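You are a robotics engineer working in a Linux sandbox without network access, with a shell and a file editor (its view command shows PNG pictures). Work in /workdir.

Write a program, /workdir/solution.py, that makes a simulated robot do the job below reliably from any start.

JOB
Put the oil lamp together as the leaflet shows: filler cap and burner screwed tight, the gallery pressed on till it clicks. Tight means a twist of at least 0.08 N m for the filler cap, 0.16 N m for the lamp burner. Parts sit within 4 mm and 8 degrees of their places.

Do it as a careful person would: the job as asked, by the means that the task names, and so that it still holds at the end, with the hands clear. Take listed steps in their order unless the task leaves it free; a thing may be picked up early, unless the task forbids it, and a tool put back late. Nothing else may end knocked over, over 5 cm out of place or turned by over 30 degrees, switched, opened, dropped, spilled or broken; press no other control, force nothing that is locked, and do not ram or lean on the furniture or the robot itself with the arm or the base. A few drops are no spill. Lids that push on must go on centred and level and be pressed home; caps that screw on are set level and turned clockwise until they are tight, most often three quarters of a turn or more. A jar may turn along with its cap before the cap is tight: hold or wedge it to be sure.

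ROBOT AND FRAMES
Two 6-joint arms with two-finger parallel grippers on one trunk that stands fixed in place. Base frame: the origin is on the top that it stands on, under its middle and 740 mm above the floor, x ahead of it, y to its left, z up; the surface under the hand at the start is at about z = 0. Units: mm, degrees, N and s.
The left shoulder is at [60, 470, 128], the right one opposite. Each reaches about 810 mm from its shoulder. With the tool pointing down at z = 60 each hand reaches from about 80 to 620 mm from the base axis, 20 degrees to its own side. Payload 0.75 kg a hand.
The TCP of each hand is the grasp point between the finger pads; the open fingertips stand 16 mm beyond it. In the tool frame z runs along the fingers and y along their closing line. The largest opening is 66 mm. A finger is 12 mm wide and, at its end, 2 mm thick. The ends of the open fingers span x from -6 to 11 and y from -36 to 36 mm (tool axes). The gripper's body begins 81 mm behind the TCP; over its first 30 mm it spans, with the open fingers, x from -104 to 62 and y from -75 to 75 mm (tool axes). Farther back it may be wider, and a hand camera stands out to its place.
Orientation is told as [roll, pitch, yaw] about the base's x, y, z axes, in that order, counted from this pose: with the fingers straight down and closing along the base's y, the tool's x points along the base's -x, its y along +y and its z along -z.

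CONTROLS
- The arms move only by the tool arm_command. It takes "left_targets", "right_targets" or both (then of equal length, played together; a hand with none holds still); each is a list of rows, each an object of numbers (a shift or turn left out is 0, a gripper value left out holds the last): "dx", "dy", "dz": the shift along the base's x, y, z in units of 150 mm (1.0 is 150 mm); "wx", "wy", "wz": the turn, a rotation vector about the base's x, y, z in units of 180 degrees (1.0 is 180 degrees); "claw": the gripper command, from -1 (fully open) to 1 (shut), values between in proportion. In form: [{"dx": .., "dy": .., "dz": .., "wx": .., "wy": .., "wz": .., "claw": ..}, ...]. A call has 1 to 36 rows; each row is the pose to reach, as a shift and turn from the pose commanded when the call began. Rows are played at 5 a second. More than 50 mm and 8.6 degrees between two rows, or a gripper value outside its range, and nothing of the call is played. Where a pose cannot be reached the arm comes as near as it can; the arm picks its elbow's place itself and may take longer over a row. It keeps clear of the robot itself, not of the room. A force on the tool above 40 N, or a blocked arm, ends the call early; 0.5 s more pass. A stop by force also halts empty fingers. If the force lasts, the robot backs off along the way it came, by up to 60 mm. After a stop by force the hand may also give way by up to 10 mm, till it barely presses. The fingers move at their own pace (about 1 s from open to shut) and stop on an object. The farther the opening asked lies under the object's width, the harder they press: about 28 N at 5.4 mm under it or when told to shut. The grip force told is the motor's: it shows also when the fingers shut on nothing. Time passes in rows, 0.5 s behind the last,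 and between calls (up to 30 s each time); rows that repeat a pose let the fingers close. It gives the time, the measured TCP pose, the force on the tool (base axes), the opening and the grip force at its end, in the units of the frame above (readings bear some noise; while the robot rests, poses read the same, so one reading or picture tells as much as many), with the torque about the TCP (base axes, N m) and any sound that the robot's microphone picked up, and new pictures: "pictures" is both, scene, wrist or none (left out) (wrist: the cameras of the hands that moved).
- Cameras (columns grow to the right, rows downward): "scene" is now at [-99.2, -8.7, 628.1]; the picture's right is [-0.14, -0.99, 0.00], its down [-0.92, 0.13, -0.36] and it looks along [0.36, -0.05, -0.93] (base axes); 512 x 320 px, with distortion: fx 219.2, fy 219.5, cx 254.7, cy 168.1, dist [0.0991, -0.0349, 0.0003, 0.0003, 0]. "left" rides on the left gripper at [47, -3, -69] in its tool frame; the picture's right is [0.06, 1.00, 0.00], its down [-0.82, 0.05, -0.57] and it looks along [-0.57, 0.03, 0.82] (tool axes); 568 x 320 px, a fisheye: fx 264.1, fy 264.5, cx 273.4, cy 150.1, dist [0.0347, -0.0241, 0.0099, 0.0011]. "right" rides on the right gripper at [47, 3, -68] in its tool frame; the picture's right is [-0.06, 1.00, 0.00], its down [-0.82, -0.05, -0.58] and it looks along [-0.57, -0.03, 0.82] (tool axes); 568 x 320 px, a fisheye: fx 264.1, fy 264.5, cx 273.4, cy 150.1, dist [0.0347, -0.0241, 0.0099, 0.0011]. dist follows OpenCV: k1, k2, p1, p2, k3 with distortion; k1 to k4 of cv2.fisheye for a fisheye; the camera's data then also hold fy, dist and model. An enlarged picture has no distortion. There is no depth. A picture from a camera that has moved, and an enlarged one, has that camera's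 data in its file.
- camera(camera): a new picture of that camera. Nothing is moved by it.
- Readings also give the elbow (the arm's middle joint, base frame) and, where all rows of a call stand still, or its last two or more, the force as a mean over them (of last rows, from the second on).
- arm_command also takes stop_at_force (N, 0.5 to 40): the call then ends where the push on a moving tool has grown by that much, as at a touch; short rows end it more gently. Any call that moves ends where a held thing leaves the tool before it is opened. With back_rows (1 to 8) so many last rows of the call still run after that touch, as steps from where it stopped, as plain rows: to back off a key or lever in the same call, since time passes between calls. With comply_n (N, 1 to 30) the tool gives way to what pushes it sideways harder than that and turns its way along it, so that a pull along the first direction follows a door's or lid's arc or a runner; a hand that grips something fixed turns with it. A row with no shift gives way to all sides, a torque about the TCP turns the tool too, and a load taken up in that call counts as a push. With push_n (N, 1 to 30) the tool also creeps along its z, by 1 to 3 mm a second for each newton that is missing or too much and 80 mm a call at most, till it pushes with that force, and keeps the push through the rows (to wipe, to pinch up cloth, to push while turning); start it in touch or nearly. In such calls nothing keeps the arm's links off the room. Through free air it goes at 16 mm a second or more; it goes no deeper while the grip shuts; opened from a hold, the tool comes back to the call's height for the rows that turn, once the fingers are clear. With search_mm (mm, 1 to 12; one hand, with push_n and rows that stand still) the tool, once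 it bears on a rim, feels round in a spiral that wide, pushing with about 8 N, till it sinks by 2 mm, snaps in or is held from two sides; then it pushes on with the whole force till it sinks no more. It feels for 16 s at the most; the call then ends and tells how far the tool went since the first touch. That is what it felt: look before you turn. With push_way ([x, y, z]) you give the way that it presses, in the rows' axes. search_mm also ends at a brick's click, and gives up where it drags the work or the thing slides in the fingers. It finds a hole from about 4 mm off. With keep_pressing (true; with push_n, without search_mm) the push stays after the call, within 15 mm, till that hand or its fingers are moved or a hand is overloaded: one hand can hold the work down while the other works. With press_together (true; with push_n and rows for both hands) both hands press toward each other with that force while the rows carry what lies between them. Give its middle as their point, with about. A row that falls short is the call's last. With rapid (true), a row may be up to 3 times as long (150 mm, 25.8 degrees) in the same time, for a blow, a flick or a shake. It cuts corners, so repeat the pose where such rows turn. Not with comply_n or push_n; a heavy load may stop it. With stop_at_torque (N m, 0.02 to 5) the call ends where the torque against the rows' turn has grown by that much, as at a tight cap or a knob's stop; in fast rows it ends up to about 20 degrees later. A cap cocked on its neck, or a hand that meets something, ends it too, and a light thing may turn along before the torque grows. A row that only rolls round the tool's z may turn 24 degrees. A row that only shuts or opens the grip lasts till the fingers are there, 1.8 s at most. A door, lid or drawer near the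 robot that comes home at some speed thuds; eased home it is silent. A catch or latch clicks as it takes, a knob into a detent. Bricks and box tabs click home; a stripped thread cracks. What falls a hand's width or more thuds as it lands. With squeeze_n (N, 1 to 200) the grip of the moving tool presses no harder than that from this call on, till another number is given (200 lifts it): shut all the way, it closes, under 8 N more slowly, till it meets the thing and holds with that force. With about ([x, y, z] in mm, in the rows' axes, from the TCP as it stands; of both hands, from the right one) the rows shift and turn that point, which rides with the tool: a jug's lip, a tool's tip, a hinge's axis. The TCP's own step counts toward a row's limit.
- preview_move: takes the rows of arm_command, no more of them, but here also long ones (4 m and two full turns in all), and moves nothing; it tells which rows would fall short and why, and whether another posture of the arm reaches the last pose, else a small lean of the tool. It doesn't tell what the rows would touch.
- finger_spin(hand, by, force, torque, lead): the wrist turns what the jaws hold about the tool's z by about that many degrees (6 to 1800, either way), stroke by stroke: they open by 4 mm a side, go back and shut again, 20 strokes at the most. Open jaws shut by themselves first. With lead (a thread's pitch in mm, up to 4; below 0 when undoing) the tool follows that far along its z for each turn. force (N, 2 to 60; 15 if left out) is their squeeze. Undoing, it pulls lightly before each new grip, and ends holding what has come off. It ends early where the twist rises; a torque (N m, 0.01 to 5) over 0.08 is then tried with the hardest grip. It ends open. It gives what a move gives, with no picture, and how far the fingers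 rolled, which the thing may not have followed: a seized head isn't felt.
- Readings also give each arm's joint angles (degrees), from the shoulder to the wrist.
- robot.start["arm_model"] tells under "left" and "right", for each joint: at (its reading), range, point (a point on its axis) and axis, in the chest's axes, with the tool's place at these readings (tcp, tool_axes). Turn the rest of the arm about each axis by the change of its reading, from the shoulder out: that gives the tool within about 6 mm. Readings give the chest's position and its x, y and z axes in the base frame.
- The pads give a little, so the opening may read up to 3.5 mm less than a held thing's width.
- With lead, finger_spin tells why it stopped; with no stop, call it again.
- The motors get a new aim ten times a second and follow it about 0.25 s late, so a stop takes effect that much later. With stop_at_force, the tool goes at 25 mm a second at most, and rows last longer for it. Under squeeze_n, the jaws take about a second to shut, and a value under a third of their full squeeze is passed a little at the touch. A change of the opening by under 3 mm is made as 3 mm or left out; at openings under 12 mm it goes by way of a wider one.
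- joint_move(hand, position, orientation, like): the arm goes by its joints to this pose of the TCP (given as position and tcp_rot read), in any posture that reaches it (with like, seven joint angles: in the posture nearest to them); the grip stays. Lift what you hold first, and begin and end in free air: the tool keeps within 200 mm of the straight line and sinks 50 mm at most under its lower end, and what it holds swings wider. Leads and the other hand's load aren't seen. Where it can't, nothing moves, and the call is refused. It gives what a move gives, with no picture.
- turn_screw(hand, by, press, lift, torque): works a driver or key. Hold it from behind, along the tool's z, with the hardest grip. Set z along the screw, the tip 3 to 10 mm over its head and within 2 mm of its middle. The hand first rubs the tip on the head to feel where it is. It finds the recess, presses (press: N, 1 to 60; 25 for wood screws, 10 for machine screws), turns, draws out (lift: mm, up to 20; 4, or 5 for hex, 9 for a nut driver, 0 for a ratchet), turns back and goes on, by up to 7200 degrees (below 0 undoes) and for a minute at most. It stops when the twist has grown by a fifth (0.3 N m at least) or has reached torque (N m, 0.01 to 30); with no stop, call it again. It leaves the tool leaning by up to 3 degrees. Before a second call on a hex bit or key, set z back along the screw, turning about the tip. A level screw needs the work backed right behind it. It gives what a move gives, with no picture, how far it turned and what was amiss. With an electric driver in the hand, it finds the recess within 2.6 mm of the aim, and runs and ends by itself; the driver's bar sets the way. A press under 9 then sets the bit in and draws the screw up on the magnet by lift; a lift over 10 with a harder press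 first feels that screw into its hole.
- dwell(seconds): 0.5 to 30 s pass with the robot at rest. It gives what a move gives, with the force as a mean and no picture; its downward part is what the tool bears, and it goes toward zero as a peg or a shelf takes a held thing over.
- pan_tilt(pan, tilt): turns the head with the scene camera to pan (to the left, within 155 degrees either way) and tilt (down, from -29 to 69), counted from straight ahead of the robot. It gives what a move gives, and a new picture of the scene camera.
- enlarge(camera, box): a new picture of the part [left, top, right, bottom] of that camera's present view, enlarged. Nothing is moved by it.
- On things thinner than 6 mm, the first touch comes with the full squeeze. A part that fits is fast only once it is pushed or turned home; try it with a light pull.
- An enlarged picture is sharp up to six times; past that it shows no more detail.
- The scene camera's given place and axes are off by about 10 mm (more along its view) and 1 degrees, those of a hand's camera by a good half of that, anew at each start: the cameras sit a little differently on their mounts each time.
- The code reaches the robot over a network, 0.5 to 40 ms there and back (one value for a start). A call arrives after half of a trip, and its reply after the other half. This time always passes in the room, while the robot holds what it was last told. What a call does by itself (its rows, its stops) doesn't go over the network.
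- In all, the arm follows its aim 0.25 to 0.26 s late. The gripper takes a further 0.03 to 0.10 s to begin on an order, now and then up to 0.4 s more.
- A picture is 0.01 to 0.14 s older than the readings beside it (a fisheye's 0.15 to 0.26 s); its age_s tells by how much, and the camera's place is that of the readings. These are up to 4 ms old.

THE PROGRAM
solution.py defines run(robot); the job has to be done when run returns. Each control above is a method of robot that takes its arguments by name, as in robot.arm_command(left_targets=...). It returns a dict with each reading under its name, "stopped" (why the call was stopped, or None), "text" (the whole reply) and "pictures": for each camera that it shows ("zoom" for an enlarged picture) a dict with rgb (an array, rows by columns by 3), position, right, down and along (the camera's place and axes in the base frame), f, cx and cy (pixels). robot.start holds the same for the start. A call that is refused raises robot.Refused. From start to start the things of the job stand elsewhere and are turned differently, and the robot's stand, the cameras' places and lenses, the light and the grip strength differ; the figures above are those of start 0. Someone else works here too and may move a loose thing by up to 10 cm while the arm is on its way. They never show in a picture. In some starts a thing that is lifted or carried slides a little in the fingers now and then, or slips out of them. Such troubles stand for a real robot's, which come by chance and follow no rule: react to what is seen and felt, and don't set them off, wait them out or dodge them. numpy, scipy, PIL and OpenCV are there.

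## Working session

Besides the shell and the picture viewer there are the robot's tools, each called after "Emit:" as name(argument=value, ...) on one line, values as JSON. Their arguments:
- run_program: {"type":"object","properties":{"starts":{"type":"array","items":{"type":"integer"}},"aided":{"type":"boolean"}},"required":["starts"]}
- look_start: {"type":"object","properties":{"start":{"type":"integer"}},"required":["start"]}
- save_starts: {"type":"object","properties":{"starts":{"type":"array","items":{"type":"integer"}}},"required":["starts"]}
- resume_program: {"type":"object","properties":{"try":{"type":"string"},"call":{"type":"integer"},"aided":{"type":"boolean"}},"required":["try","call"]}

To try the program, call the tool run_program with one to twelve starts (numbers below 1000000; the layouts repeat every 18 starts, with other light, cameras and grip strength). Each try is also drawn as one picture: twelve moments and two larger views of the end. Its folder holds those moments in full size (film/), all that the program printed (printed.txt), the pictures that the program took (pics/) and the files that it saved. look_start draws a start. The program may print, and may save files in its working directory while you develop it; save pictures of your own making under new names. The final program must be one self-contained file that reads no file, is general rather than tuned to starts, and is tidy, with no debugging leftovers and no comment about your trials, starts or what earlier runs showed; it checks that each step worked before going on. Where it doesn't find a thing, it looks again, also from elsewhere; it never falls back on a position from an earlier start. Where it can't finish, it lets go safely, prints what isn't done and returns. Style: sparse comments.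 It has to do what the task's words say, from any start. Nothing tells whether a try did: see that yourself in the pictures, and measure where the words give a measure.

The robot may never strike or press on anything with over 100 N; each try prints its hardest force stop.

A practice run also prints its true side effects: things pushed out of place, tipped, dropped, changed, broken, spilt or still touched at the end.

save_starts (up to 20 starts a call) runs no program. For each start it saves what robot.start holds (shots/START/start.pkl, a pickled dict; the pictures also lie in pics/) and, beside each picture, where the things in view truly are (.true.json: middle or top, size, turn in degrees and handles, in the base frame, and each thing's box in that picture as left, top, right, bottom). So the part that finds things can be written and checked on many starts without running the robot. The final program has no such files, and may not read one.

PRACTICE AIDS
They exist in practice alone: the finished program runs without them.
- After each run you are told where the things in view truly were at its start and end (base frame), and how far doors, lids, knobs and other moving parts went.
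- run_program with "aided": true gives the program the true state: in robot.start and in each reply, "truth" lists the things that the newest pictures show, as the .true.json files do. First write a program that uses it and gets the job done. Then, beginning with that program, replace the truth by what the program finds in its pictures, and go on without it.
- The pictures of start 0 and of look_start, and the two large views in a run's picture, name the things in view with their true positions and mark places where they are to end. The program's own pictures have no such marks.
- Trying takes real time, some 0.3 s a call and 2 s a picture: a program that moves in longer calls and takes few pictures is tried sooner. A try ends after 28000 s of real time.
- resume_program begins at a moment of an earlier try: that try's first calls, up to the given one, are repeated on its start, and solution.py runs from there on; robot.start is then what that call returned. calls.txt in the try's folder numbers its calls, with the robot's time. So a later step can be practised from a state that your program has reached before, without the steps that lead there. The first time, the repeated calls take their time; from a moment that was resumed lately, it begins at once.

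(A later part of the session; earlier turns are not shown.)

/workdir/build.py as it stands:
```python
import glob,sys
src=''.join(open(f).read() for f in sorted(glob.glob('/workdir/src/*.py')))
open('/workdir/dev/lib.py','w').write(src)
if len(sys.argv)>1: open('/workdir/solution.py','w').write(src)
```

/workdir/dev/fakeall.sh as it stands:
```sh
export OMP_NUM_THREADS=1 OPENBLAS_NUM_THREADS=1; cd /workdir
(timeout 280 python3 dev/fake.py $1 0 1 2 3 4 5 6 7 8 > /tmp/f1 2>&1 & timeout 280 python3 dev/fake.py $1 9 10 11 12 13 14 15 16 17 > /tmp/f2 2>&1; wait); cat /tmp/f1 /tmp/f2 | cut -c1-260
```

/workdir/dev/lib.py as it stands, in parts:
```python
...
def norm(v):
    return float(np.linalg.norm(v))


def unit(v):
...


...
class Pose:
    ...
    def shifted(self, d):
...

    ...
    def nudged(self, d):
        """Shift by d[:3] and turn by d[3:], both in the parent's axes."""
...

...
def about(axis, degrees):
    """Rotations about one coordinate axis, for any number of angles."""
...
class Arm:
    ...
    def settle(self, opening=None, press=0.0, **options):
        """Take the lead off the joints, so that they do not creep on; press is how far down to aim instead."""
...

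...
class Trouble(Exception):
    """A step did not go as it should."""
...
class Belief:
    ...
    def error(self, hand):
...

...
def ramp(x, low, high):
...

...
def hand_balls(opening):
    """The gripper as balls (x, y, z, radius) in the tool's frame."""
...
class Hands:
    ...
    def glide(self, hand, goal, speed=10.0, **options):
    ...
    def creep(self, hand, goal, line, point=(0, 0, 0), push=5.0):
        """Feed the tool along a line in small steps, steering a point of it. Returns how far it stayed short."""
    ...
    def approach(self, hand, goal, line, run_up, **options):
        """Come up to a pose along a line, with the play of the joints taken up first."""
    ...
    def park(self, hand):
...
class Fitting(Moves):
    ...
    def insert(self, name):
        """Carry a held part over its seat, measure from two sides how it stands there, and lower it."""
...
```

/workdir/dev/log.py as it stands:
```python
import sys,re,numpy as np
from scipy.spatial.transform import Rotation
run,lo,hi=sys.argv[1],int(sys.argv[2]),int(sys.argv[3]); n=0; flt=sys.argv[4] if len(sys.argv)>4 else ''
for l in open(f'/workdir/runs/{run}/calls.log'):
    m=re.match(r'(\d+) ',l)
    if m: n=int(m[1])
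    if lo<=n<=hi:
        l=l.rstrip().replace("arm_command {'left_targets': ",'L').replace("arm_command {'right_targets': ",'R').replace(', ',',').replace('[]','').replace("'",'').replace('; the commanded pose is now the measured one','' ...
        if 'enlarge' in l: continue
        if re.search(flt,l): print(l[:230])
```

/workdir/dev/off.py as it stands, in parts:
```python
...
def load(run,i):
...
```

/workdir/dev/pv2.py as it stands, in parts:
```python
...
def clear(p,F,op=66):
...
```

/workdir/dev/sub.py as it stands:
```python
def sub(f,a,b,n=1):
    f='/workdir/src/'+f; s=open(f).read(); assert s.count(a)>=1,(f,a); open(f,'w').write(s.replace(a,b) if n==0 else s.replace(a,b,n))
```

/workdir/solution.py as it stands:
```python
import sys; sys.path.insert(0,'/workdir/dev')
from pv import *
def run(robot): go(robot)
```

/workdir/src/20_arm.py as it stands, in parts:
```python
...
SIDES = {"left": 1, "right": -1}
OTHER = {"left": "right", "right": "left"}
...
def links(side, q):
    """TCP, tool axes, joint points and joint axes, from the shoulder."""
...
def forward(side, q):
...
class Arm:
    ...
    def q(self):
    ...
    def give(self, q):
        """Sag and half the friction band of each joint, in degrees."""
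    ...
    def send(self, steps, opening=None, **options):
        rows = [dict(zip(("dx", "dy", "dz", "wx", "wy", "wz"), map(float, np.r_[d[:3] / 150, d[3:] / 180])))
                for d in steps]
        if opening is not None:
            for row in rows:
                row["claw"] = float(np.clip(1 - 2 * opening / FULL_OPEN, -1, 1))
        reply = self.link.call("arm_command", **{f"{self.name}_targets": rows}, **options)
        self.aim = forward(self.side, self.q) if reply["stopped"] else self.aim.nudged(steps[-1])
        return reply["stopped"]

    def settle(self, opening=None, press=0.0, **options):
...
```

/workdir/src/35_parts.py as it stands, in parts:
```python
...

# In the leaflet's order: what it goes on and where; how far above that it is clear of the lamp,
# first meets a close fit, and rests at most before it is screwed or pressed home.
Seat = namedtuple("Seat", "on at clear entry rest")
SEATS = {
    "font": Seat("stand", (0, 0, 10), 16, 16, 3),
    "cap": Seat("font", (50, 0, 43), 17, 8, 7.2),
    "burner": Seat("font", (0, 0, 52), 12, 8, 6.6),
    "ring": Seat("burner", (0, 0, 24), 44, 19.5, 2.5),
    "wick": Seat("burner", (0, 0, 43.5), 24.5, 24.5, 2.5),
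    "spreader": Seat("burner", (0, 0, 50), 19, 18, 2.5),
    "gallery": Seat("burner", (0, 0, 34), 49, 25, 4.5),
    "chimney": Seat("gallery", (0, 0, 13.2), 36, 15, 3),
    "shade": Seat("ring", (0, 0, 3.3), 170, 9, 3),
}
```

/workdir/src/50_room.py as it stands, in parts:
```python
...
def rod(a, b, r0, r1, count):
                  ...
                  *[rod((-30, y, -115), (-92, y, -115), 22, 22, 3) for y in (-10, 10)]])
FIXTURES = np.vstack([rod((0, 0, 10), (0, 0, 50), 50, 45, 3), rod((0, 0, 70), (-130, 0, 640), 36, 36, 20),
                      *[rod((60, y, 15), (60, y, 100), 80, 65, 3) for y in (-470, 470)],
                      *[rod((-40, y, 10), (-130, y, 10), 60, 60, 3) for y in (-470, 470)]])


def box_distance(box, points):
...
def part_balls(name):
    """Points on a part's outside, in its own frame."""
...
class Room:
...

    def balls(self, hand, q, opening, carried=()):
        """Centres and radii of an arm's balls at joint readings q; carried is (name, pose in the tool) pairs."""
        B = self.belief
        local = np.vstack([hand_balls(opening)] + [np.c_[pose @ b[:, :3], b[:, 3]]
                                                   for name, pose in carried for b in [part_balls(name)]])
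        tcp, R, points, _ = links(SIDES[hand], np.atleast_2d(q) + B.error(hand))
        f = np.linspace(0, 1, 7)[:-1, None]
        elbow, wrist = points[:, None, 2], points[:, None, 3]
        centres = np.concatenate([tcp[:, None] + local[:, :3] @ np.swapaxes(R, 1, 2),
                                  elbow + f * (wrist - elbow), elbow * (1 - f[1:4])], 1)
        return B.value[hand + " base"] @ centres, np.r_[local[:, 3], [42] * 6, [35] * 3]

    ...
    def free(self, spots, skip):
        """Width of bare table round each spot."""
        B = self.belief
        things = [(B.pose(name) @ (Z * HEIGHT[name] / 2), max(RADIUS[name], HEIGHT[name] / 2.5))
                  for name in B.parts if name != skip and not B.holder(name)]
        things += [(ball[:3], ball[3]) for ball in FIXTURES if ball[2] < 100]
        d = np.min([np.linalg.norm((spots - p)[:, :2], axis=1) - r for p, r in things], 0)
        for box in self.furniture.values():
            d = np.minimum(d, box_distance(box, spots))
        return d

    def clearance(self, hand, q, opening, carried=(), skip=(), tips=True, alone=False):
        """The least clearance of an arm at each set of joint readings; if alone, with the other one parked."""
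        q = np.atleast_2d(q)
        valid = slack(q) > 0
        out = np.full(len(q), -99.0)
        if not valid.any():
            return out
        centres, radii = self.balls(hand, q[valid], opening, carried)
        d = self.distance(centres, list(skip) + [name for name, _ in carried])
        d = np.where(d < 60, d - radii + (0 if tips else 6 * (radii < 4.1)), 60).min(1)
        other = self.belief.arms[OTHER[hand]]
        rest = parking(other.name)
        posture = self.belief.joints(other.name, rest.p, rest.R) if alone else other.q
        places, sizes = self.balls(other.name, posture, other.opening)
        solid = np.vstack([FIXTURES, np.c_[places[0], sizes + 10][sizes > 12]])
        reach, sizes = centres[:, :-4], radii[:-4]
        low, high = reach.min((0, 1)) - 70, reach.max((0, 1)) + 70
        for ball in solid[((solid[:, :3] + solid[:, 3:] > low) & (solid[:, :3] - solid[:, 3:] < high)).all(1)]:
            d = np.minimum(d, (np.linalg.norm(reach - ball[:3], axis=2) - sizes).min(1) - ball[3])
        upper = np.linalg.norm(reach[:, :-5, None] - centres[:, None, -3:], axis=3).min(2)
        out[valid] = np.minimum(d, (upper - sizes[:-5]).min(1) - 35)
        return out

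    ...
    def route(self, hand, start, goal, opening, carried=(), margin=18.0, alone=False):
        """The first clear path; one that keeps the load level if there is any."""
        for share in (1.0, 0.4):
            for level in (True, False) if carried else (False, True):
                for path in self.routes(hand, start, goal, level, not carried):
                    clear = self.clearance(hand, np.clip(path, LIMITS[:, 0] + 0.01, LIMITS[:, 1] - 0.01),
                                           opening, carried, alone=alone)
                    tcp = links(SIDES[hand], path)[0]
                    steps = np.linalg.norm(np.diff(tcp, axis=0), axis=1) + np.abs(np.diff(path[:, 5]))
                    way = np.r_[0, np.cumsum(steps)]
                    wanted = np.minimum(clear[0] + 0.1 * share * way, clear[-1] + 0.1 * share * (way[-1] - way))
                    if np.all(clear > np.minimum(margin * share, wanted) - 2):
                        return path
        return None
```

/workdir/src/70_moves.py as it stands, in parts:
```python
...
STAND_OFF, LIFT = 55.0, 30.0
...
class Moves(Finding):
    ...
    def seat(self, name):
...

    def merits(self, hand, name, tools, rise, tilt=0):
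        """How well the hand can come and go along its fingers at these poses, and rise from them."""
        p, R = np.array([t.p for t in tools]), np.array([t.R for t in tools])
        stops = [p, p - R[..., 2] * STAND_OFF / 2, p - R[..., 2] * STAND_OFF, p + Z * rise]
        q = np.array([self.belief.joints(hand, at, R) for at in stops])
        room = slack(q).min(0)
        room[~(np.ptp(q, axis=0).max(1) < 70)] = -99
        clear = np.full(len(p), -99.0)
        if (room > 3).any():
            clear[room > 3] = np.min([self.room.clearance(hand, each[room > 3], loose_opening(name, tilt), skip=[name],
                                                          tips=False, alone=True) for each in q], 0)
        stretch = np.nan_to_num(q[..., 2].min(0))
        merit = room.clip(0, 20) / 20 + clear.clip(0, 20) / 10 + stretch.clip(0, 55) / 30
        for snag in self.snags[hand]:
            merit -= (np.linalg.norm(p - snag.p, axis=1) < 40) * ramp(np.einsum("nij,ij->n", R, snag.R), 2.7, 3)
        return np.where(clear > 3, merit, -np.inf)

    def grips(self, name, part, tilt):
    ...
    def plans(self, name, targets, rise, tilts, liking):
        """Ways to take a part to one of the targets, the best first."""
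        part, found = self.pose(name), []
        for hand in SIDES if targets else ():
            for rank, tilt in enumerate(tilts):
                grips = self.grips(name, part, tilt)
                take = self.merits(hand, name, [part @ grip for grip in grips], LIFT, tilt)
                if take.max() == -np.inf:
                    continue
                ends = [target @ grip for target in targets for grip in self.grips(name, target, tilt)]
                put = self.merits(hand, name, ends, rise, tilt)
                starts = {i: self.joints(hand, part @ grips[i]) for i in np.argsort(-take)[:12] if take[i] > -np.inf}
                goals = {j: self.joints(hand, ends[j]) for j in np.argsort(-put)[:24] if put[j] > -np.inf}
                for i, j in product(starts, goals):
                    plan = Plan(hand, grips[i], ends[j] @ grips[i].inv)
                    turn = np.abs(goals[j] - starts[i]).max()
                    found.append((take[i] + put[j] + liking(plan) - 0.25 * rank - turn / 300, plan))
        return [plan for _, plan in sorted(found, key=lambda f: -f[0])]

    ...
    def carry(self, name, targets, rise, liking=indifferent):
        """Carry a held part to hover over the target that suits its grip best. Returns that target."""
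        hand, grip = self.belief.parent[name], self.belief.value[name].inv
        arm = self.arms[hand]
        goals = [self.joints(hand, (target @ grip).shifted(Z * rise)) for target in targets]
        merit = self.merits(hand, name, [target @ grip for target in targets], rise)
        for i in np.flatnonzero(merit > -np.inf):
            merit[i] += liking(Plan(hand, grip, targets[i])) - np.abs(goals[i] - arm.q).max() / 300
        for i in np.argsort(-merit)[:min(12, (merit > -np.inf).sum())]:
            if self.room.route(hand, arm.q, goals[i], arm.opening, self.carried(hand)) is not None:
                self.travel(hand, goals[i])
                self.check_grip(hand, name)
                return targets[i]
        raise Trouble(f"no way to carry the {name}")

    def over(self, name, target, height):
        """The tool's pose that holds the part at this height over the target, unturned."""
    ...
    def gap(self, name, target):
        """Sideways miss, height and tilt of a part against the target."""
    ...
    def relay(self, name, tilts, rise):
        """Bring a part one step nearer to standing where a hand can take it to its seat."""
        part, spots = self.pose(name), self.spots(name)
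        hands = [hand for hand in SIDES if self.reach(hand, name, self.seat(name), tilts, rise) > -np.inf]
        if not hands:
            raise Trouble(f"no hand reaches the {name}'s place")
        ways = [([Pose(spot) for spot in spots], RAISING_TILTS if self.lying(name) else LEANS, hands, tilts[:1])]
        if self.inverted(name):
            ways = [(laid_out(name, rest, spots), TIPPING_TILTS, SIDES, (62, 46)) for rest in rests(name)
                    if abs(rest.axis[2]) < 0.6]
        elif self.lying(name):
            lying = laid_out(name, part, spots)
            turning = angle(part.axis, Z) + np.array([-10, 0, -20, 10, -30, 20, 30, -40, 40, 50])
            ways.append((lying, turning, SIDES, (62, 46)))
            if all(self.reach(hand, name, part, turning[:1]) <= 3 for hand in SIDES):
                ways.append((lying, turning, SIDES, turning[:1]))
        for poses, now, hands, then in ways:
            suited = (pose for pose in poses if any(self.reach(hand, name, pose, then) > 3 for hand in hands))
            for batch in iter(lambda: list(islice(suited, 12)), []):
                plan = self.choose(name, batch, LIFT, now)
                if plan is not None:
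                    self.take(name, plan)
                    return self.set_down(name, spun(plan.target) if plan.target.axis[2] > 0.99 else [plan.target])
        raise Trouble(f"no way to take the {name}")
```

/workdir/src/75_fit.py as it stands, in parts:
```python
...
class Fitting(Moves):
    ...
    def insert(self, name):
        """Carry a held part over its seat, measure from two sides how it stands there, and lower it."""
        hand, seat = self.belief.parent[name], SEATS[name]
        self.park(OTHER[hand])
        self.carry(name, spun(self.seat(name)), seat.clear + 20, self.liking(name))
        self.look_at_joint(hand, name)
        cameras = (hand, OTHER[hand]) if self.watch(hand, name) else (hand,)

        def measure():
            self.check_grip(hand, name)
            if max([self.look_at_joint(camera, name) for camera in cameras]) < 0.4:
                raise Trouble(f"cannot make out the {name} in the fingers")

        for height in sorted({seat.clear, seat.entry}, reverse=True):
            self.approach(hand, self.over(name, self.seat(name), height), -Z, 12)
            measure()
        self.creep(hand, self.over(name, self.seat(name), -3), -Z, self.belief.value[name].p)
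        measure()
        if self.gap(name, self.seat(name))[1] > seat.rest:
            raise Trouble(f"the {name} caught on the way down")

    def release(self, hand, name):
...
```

```bash
cd /workdir && cat > dev/pv4.py <<'EOF'
import sys; sys.path.insert(0,'/workdir/dev')
from harness import *
from scipy.optimize import least_squares
B,FREE=pickle.load(open('/tmp/guard.pkl','rb'))
b=hand_balls(66)
def pts(S,kinds): return np.array([(p@b[:,:3]) for h,p,k in S if k in kinds])
def f(v,points):
    x,y,z=np.moveaxis(points,-1,0)
    def column(across, top):
        return np.where(np.minimum(across, z - top) > 0, np.hypot(across, z - top), np.maximum(across, z - top))
    aside = np.abs(y) - 470
    return np.array([column(np.hypot(x - v[0], y) - v[1], v[2]), column(np.hypot(x - v[3] + v[4]*z, y) - v[5], 700),
      column(np.hypot(x - x.clip(-150,v[6]), aside) - v[7], v[8]), column(np.hypot(x - 60, aside) - v[9], v[10])])-b[:,3]
c=pts(B,(0,1,2)); cf=pts(FREE,(0,1,2)); K=np.array([k for h,p,k in B]); ZZ=np.array([p.p[2] for h,p,k in B])
def res(x): return np.r_[f(x,c).min((0,2)),np.minimum(f(x,cf).min((0,2)),0)]
r=least_squares(res,[2,60,46,27,.3,22,62,120,77,60,130],loss='soft_l1',f_scale=3)
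for v in (r.x,[2,61,47,30,.31,25,62,122,78,65,130]):
    print(np.round(v,2).tolist()); e=res(np.array(v))
    for m in (K<2,(K<2)&(ZZ<40),K==2): print(np.percentile(e[:len(c)][m],[1,10,25,50,75,90,99,100]))
EOF
python3 dev/pv4.py; python3 dev/log.py 043_start63 0 2000 "recover" | cut -c1-100; cat runs/043_start63/printed.txt
```

```text
[2.08, 58.84, 45.13, 33.33, 0.33, 20.86, 82.27, 100.45, 88.18, 53.68, 153.22]
[-10.8  -4.6  -2.    0.6   3.3   6.4  14.8  35.3]
[-12.7  -5.3  -2.8   1.2   3.2   5.3  12.8  35.3]
[-25.8 -10.4  -3.1   1.5   6.5  11.4  17.4  18.2]
[2.0, 61.0, 47.0, 30.0, 0.31, 25.0, 62.0, 122.0, 78.0, 65.0, 130.0]
[-14.   -8.1  -5.4  -2.6   0.2   2.6  11.2  30.5]
[-14.8  -8.5  -5.9  -1.5   0.3   2.4   9.7  30.5]
[-40.4 -19.1  -9.5  -4.3   0.4   5.1  21.1  31. ]
# recover 50 /workdir/dev/lib.py",line 2127,in attempt |     self.fetch(name) |     ~~~~~~~~~~^^^^^^
# recover 75 Traceback (most recent call last): |   File "/workdir/dev/lib.py",line 2174,in persist 
# recover 123 Traceback (most recent call last): |   File "/workdir/dev/lib.py",line 2174,in persist
# recover 147 Traceback (most recent call last): |   File "/workdir/dev/lib.py",line 2174,in persist
# recover 177 NoneType: None |
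c0.18 c0.21 Trying again: things have been moved.
   [267] ov50
b0.28 Trying again: the fingers missed the burner.
   [445] ov75
b0.27 b0.29 Trying again: the gallery caught on the way down.
   [716] ov123
Trying again: the chimney caught on the way down.
   [842] ov147
The lamp is put together.
   [938] ov177
total 1110s, robot 1187.8, calls 942
```

```bash
cd /workdir && python3 dev/log.py 043_start63 405 452 | cut -c1-190
```

```text
405 L5} 548.3 [426.3,64.7,106.2] [-0.7,0.6,117.0] F [8.2,-8.1,7.1] T [0.29,0.24,0.01] o 30.4 27.0 
406 L5} 549.9 [426.3,64.8,106.2] [-0.8,1.1,117.0] F [8.3,-8.9,11.1] T [0.21,0.3,-0.03] o 30.4 27.4 
407 L20,stop_at_torque: 0.12} 554.8 [425.9,65.2,105.6] [0.5,-1.6,-35.0] F [8.8,-7.9,9.4] T [-0.1,0.42,0.05] o 30.4 27.1 
408 L5} 556.3 [425.9,65.2,105.6] [0.5,-1.6,-35.1] F [8.4,-7.7,7.7] T [-0.04,0.34,0.08] o 30.4 27.3 
409 L5} 557.9 [426.0,65.2,105.6] [0.5,-1.8,-35.2] F [5.5,-4.9,10.2] T [0.12,0.33,0.06] o 30.4 26.8 
410 L5} 559.4 [426.0,65.1,105.6] [0.5,-1.8,-35.2] F [1.1,0.4,7.7] T [0.04,0.27,0.08] o 30.4 26.6 
411 L5} 560.9 [425.9,65.1,105.5] [0.5,-2.0,-35.2] F [5.4,-4.6,13.8] T [0.24,0.33,0.03] o 30.4 27.4 
412 L20,stop_at_torque: 0.12} 565.5 [426.6,64.7,105.0] [0.9,1.6,172.4] F [-10.9,13.8,1.6] T [-0.38,-0.2,0.06] o 30.6 26.9 
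413 L2} 566.4 [425.1,62.3,104.5] [1.2,1.5,171.9] F [2.8,-3.4,1.7] T [0.01,-0.08,0.04] o 45.2 0.1 
414 L8} 568.5 [426.9,64.9,105.1] [0.2,-2.4,-35.7] F [1.0,-0.7,-0.4] T [-0.17,-0.08,-0.01] o 45.4 0.0 
415 L8} 570.7 [425.1,63.9,109.0] [-0.9,1.9,116.5] F [-8.7,9.7,-2.8] T [-0.14,-0.15,-0.01] o 45.4 0.1 
416 L9} 573.0 [424.8,65.6,113.6] [-0.7,0.1,116.5] F [3.3,-3.1,4.3] T [0.17,0.23,0.01] o 45.4 0.1 
   ov74 left f494 fon91 bur83
# joint burner left [0.2 0.7 0.2] truth [428.0,76.0,97.0] t0 [63.0,131.0] est [428.4  62.4  96.3]
418 L1} 574.0 [425.0,65.6,112.4] [-0.7,0.1,116.4] F [3.2,-2.7,4.0] T [0.17,0.23,0.0] o 45.4 0.1 
419 L1} 574.8 [424.2,65.8,105.6] [-0.5,0.0,116.4] F [4.0,-4.6,2.6] T [0.25,0.12,0.01] o 45.4 0.2 
420 L2,squeeze_n: 200} 575.7 [425.7,66.6,104.5] [-0.7,0.0,116.5] F [-1.1,3.0,0.6] T [-0.18,-0.3,0.01] o 30.6 27.0 
421 L5} 577.3 [425.0,66.1,105.3] [-0.7,0.0,116.4] F [-6.8,8.7,-1.3] T [-0.25,-0.35,-0.03] o 30.6 27.5 
422 L5} 578.8 [425.3,65.6,105.0] [-0.8,0.2,116.4] F [3.8,-1.4,0.5] T [0.26,0.17,0.0] o 30.6 27.0 
423 L5} 580.3 [425.6,65.1,104.3] [-0.8,0.4,116.4] F [7.4,-6.3,11.6] T [0.21,0.43,-0.02] o 30.6 26.9 
424 L20,stop_at_torque: 0.12} 586.9 [425.4,65.3,103.9] [0.5,-1.1,-35.5] F [5.7,-4.7,6.7] T [-0.22,0.43,0.09] o 30.6 27.2 
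425 L5} 588.4 [425.4,65.3,103.8] [0.6,-1.1,-35.6] F [6.8,-4.3,5.9] T [-0.18,0.39,0.08] o 30.6 26.9 
426 L5} 589.9 [425.4,65.4,103.6] [0.6,-1.3,-35.8] F [6.3,-6.9,12.9] T [0.08,0.45,0.06] o 30.6 27.4 
427 L20,stop_at_torque: 0.12} 593.6 [425.5,65.9,103.6] [1.6,0.5,-132.5] F [-5.7,5.7,-0.2] T [-0.12,-0.04,-0.08] o 30.6 26.7 [stopped in row 14 (left hand): the torque grew by the amount aske
428 L5} 595.2 [425.5,65.9,103.6] [1.6,0.5,-132.4] F [-2.8,4.9,0.7] T [-0.06,0.0,-0.07] o 30.6 27.1 
429 L5} 596.7 [425.6,65.8,103.4] [1.7,0.5,-132.4] F [7.4,-7.3,10.9] T [0.64,0.63,-0.03] o 30.6 27.4 
430 L5} 598.2 [425.6,65.8,103.4] [1.8,0.5,-132.4] F [6.6,-7.0,12.3] T [0.64,0.66,-0.05] o 30.6 26.8 
431 L2} 599.2 [425.6,65.5,103.5] [2.0,0.4,-135.8] F [-1.0,1.0,5.4] T [0.37,0.16,0.31] o 30.6 26.6 
432 dwell {seconds: 0.5} [l F5.0 T0.19,r F-0.1 T0.04]
433 L5} 601.7 [425.7,65.5,103.5] [2.0,0.2,-136.4] F [0.6,-0.5,6.2] T [0.47,0.29,0.21] o 30.6 26.7 
434 L5} 603.3 [425.7,65.5,103.4] [2.1,0.2,-136.5] F [6.4,-6.1,15.9] T [0.83,0.61,0.18] o 30.6 27.0 
435 L2} 604.2 [425.6,65.6,103.5] [2.4,0.4,-140.6] F [4.8,-5.8,13.1] T [0.74,0.5,0.33] o 30.6 26.6 
436 dwell {seconds: 0.5} [l F13.1 T0.34,r F-1.3 T-0.01]
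437 L2} 606.2 [426.7,63.5,109.0] [3.1,0.0,-140.8] F [-1.9,1.7,-4.6] T [-0.14,-0.2,-0.02] o 45.4 0.1 
438 L7} 608.1 [427.3,64.6,127.2] [-0.1,-3.5,-13.1] F [-11.0,13.1,-4.0] T [-0.1,-0.22,0.01] o 45.4 0.1 
439 L7} 610.0 [426.9,62.0,123.1] [0.3,2.4,113.9] F [5.3,-7.0,3.5] T [0.27,0.14,-0.01] o 45.4 0.1 
440 L7} 612.0 [427.6,63.9,128.1] [0.8,0.0,114.4] F [3.2,-3.0,4.1] T [0.16,0.22,-0.03] o 45.4 0.1 
   ov75 left f588 fon91 bur83
# joint burner left [ 0.2 -0.4  0.2] truth [419.0,69.0,96.0] t0 [62.0,130.0] est [428.1  62.7  95.2]
442 L1} 613.0 [426.4,65.7,117.1] [0.8,-0.8,114.3] F [7.8,-7.1,2.8] T [0.17,0.22,-0.05] o 45.4 0.1 
443 L1} 613.7 [425.8,66.2,110.0] [0.9,-1.1,114.3] F [10.1,-11.3,3.6] T [0.15,0.22,0.0] o 45.4 0.0 
444 L1} 614.5 [426.0,66.7,101.3] [0.6,-1.2,114.2] F [13.3,-13.6,1.8] T [0.14,0.21,-0.01] o 45.4 0.0 
445 L2,squeeze_n: 200} 615.9 [425.6,67.2,102.3] [0.6,-1.3,114.3] F [-7.2,8.5,-0.4] T [-0.19,-0.28,0.02] o 42.0 26.9 
# recover 75 Traceback (most recent call last): |   File "/workdir/dev/lib.py",line 2174,in persist |     return step() |   File "/workdir/dev/lib.py",line 2187,in step |     self.attempt(na
446 L1} 616.7 [425.6,67.1,102.4] [0.7,-1.3,114.3] F [-4.4,3.7,0.9] T [-0.15,-0.25,0.02] o 42.0 27.2 
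447 L2} 617.6 [425.5,67.2,102.3] [0.7,-1.3,114.3] F [8.3,-10.2,1.7] T [0.13,0.12,0.02] o 58.0 0.0 
448 L11} 620.4 [427.3,68.4,159.5] [0.8,-1.0,114.6] F [-5.6,6.8,-1.7] T [0.02,-0.11,-0.03] o 58.0 0.0 
449 R1} 621.1 [211.4,-453.9,276.1] [2.6,-3.5,-1.7] F [2.4,0.1,1.6] T [0.05,0.19,0.02] o 65.9 0.1 
# grasp burner left 0
450 L10} 623.7 [424.9,65.2,158.9] [-0.9,-0.3,76.4] F [13.0,-16.0,4.0] T [0.23,0.14,0.01] o 65.9 0.1 
   ov76 left f740 fon90 bur84
   ov77 left f740 fon92 bur85
452 L10} 626.8 [426.8,68.0,126.3] [-0.5,-0.1,76.2] F [13.7,-14.2,3.7] T [0.25,0.17,-0.03] o 45.0 0.0 
```

```bash
cd /workdir/dev && cat > /tmp/e1.py <<'EOF'
import sys; sys.path.insert(0,'/workdir/dev')
from sub import sub
# body model
sub('50_room.py','''FIXTURES = np.vstack([rod((0, 0, 10), (0, 0, 50), 50, 45, 3), rod((0, 0, 70), (-130, 0, 640), 36, 36, 20),
                      *[rod((60, y, 15), (60, y, 100), 80, 65, 3) for y in (-470, 470)],
                      *[rod((-40, y, 10), (-130, y, 10), 60, 60, 3) for y in (-470, 470)]])

''','''

def body_distance(points):
    """Distance to the space that the robot keeps free round its mast and round the feet of its arms."""
    def column(across, top):
        return np.where(np.minimum(across, z - top) > 0, np.hypot(across, z - top), np.maximum(across, z - top))

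    x, y, z = np.moveaxis(points, -1, 0)
    aside = np.abs(y) - 470
    return np.min([column(np.hypot(x - 2, y) - 60, 46), column(np.hypot(x - 30 + 0.31 * z, y) - 24, 700),
                   column(np.hypot(x - x.clip(-150, 82), aside) - 108, 88),
                   column(np.hypot(x - 60, aside) - 60, 155)], 0)

''')
sub('50_room.py','''    def balls(self, hand, q, opening, carried=()):
        """Centres and radii of an arm's balls at joint readings q; carried is (name, pose in the tool) pairs."""
        B = self.belief
        local = np.vstack([hand_balls(opening)] + [np.c_[pose @ b[:, :3], b[:, 3]]
                                                   for name, pose in carried for b in [part_balls(name)]])
        tcp, R, points, _ = links(SIDES[hand], np.atleast_2d(q) + B.error(hand))
''','''    def balls(self, hand, q, opening, carried=(), true=True):
        """Centres and radii of an arm's balls at joint readings q, as it truly stands or as the robot takes it to."""
        B = self.belief
        local = np.vstack([hand_balls(opening)] + [np.c_[pose @ b[:, :3], b[:, 3]]
                                                   for name, pose in carried for b in [part_balls(name)]])
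        base = B.value[hand + " base"] if true else Pose(B.arms[hand].shoulder)
        tcp, R, points, _ = links(SIDES[hand], np.atleast_2d(q) + true * B.error(hand))
''')
sub('50_room.py','''return B.value[hand + " base"] @ centres, np.r_''','''return base @ centres, np.r_''')
sub('50_room.py','''        things += [(ball[:3], ball[3]) for ball in FIXTURES if ball[2] < 100]
        d = np.min([np.linalg.norm((spots - p)[:, :2], axis=1) - r for p, r in things], 0)
''','''        d = np.min([np.linalg.norm((spots - p)[:, :2], axis=1) - r for p, r in things] + [body_distance(spots)], 0)
''')
sub('50_room.py','''        solid = np.vstack([FIXTURES, np.c_[places[0], sizes + 10][sizes > 12]])
        reach, sizes = centres[:, :-4], radii[:-4]
''','''        solid = np.c_[places[0], sizes + 10]
        reach, sizes = centres[:, :-4], radii[:-4]
        body = (body_distance(reach) - sizes).min(1)
        if body.min() < 70:
            read, widths = self.balls(hand, q[valid], opening, true=False)
            d = np.minimum.reduce([d, body + 6, (body_distance(read) - widths)[:, :-4].min(1)])
''')
sub('50_room.py','''                    if np.all(clear > np.minimum(margin * share, wanted) - 2):''','''                    if clear[-1] < -6:
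                        return None
                    if np.all(clear > np.minimum(margin * share, wanted) - 2):''')
# shortfall
sub('20_arm.py','''        self.aim = forward(self.side, self.q) if reply["stopped"] else self.aim.nudged(steps[-1])
        return reply["stopped"]
''','''        if not reply["stopped"] and "out of reach" in reply["text"]:
            self.aim = forward(self.side, self.q + self.give(self.q)[0])
            return f"the {self.name} arm fell short"
        self.aim = forward(self.side, self.q) if reply["stopped"] else self.aim.nudged(steps[-1])
        return reply["stopped"]
''')
# park before setting down
sub('70_moves.py','''        hand, grip = self.belief.parent[name], self.belief.value[name].inv
        arm = self.arms[hand]
''','''        hand, grip = self.belief.parent[name], self.belief.value[name].inv
        arm = self.arms[hand]
        self.park(OTHER[hand])
''')
sub('75_fit.py','''        hand, seat = self.belief.parent[name], SEATS[name]
        self.park(OTHER[hand])
''','''        hand, seat = self.belief.parent[name], SEATS[name]
''')
sub('35_parts.py','''Seat("burner", (0, 0, 34), 49, 25, 4.5)''','''Seat("burner", (0, 0, 34), 49, 39, 4.5)''')
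EOF
python3 /tmp/e1.py; cd /workdir; grep -n FIXTURES src/*
```

```text
(no output)
```

```bash
cd /workdir/dev && cat > /tmp/e2.py <<'EOF'
import sys; sys.path.insert(0,'/workdir/dev')
from sub import sub
sub('35_parts.py',open('/workdir/src/35_parts.py').read().split('# In the leaflet')[1],'''\'s order: what it goes on and where; how far above that it is clear of the lamp,
# first meets a close fit, and rests at most before it is screwed or pressed home; its play there.
Seat = namedtuple("Seat", "on at clear entry rest play")
SEATS = {
    "font": Seat("stand", (0, 0, 10), 16, 16, 3, 1.5),
    "cap": Seat("font", (50, 0, 43), 17, 8, 7.2, 0.8),
    "burner": Seat("font", (0, 0, 52), 12, 8, 6.6, 0.8),
    "ring": Seat("burner", (0, 0, 24), 44, 19.5, 2.5, 0.8),
    "wick": Seat("burner", (0, 0, 43.5), 24.5, 24.5, 2.5, 0.7),
    "spreader": Seat("burner", (0, 0, 50), 19, 18, 2.5, 0.7),
    "gallery": Seat("burner", (0, 0, 34), 49, 39, 4.5, 0.8),
    "chimney": Seat("gallery", (0, 0, 13.2), 36, 15, 3, 1.3),
    "shade": Seat("ring", (0, 0, 3.3), 170, 9, 3, 1.3),
}
''')
sub('75_fit.py','''        for height in sorted({seat.clear, seat.entry}, reverse=True):
            self.approach(hand, self.over(name, self.seat(name), height), -Z, 12)
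            measure()
        self.creep(hand, self.over(name, self.seat(name), -3), -Z, self.belief.value[name].p)
        measure()
        if self.gap(name, self.seat(name))[1] > seat.rest:
            raise Trouble(f"the {name} caught on the way down")
''','''        if seat.clear > seat.entry:
            self.approach(hand, self.over(name, self.seat(name), seat.clear), -Z, 12)
            measure()
        aside = np.zeros(3)
        for _ in range(4):
            self.approach(hand, self.over(name, self.seat(name), seat.entry).shifted(aside), -Z, 12)
            measure()
            self.creep(hand, self.over(name, self.seat(name), -3).shifted(aside), -Z, self.belief.value[name].p)
            measure()
            miss = self.pose(name).p - self.seat(name).p
            if self.gap(name, self.seat(name))[1] <= seat.rest:
                return
            # It has caught on a rim: aim a little the other way, and after that round about.
            aside = seat.play * unit(about(2, 120) @ aside if aside.any() else -miss * [1, 1, 0])
            self.arms[hand].settle()
            self.glide(hand, self.pose(hand).shifted(Z * max(5, seat.entry + 12 - miss[2])), 6)
        raise Trouble(f"the {name} caught on the way down")
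''')
sub('70_moves.py','''        merit = room.clip(0, 20) / 20 + clear.clip(0, 20) / 10 + stretch.clip(0, 55) / 30
        for snag in self.snags[hand]:
            merit -= (np.linalg.norm(p - snag.p, axis=1) < 40) * ramp(np.einsum("nij,ij->n", R, snag.R), 2.7, 3)
        return np.where(clear > 3, merit, -np.inf)
''','''        snagged = np.zeros(len(p))
        for snag in self.snags[hand]:
            snagged += (np.linalg.norm(p - snag.p, axis=1) < 40) * ramp(np.einsum("nij,ij->n", R, snag.R), 2.7, 3)
        merit = room.clip(0, 20) / 20 + clear.clip(0, 20) / 10 + stretch.clip(0, 55) / 30 - snagged
        return np.where((clear > 3) & (snagged < patience), merit, -np.inf)
''')
sub('70_moves.py','''    def merits(self, hand, name, tools, rise, tilt=0):
        """How well the hand can come and go along its fingers at these poses, and rise from them."""''','''    def merits(self, hand, name, tools, rise, tilt=0, patience=np.inf):
        """How well the hand can come, go and rise at these poses; less where it has failed before."""''')
sub('70_moves.py','''[part @ grip for grip in grips], LIFT, tilt)
                if take''','''[part @ grip for grip in grips], LIFT, tilt, patience=1.4)
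                if take''')
sub('70_moves.py','''else [plan.target])
        raise Trouble''','''else [plan.target])
        self.snags = {hand: [] for hand in SIDES}
        raise Trouble''')
EOF
python3 /tmp/e2.py; cd /workdir; python3 build.py; bash dev/fakeall.sh 1
```

```text
0 16s 1634 fon:L0 cap:R0x4e87 bur:R108 bur:R66 bur:L0x4e65 rin:L0 wic:R0 spr:R10 gal:R10+r0 chi:R30 sha:R60
1 26s 1866 fon:L0 cap:R10 cap:L0x5e108 bur:R108 bur:R62 bur:R0x5e50 rin:L0 wic:R10 spr:R10 gal:R10+l0 chi:R30 sha:R60
2 17s 1812 fon:L0 cap:L0x5e103 bur:R128 bur:R62 bur:R0x5e60 rin:L0 wic:L0 spr:L0 gal:R10+l0 chi:R30 sha:R60
3 12s 1793 fon:L0 cap:R0x4e48 bur:R108 bur:R62 bur:L0x5e88 rin:L0 wic:R20 spr:L0 gal:R20+l0 chi:R30 sha:R60
4 13s 1658 fon:L0 cap:R0x5e82 bur:R62 bur:R0x4e60 rin:L10 wic:R10 spr:L10 gal:R10+r0 chi:L30 sha:R60
5 14s 1729 fon:L10 cap:L10 cap:R0x4e88 bur:R62 bur:R0x5e71 rin:L20 wic:R0 spr:L20 gal:R10+r0 chi:R30 sha:R60
6 15s 1818 fon:L0 cap:R0 cap:L0x5e85 bur:L108 bur:R66 bur:L0x5e64 rin:L0 wic:R40 spr:L30 gal:R30+l0 chi:L30 sha:R60
7 13s 1749 fon:L0 cap:R0 cap:L0x5e82 bur:R62 bur:L0x4e60 rin:L10 wic:L30 spr:L10 gal:L40+l0 chi:R40 sha:R60
8 15s 1755 fon:L0 cap:L10 cap:L0x4e87 bur:R108 bur:R62 bur:L0x5e85 rin:L0 wic:R20 spr:L20 gal:L20+l0 chi:L30 sha:R60
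9 12s 1798 fon:L0 cap:L0x5e77 bur:R108 bur:R62 bur:L0x5e53 rin:L10 wic:R40 spr:L10 gal:L10+l12 chi:R50 sha:R60
10 13s 1639 fon:L0 cap:L0x5e78 bur:R62 bur:R0x5e54 rin:L10 wic:R10 spr:R10 gal:L10+l0 chi:R30 sha:R60
11 10s 1630 fon:L20 cap:R0x5e85 bur:R62 bur:R0x5e65 rin:L30 wic:R10 spr:R10 gal:R10+r0 chi:R30 sha:R60
12 11s 1726 fon:L20 cap:R0x4e88 bur:R118 bur:R62 bur:R0x5e72 rin:L20 wic:R0 spr:R0 gal:R0+r0 chi:R30 sha:R60
13 13s 1717 fon:L0 cap:L0x5e86 bur:L158 bur:L62 bur:L0x5e65 rin:L0 wic:L10 spr:L10 gal:R30+l0 chi:L40 sha:R60
14 13s 1606 fon:L0 cap:L0x5e77 bur:R62 bur:R0x5e47 rin:L10 wic:R10 spr:R40 gal:R10+r12 chi:R30 sha:R60
15 13s 1730 fon:L0 cap:R0x4e87 bur:R62 bur:R0x5e74 rin:L0 wic:L0 spr:R0 gal:R0+r0 chi:L30 sha:R60
16 13s 1594 fon:L0 cap:R0x4e92 bur:R0x5e81 rin:L0 wic:R0 spr:R0 gal:R0+r0 chi:R30 sha:R60
17 18s 1726 fon:L0 cap:R0 cap:L0x4e112 bur:R66 bur:L0x5e98 rin:L0 wic:L0 spr:L20 gal:R30+l0 chi:L30 sha:R60
```

```bash
cd /workdir
python3 build.py final && wc solution.py && python3 -m py_compile solution.py && grep -n "open(\|pickle\|workdir" solution.py
```

```text
  2252  13548 110740 solution.py
```

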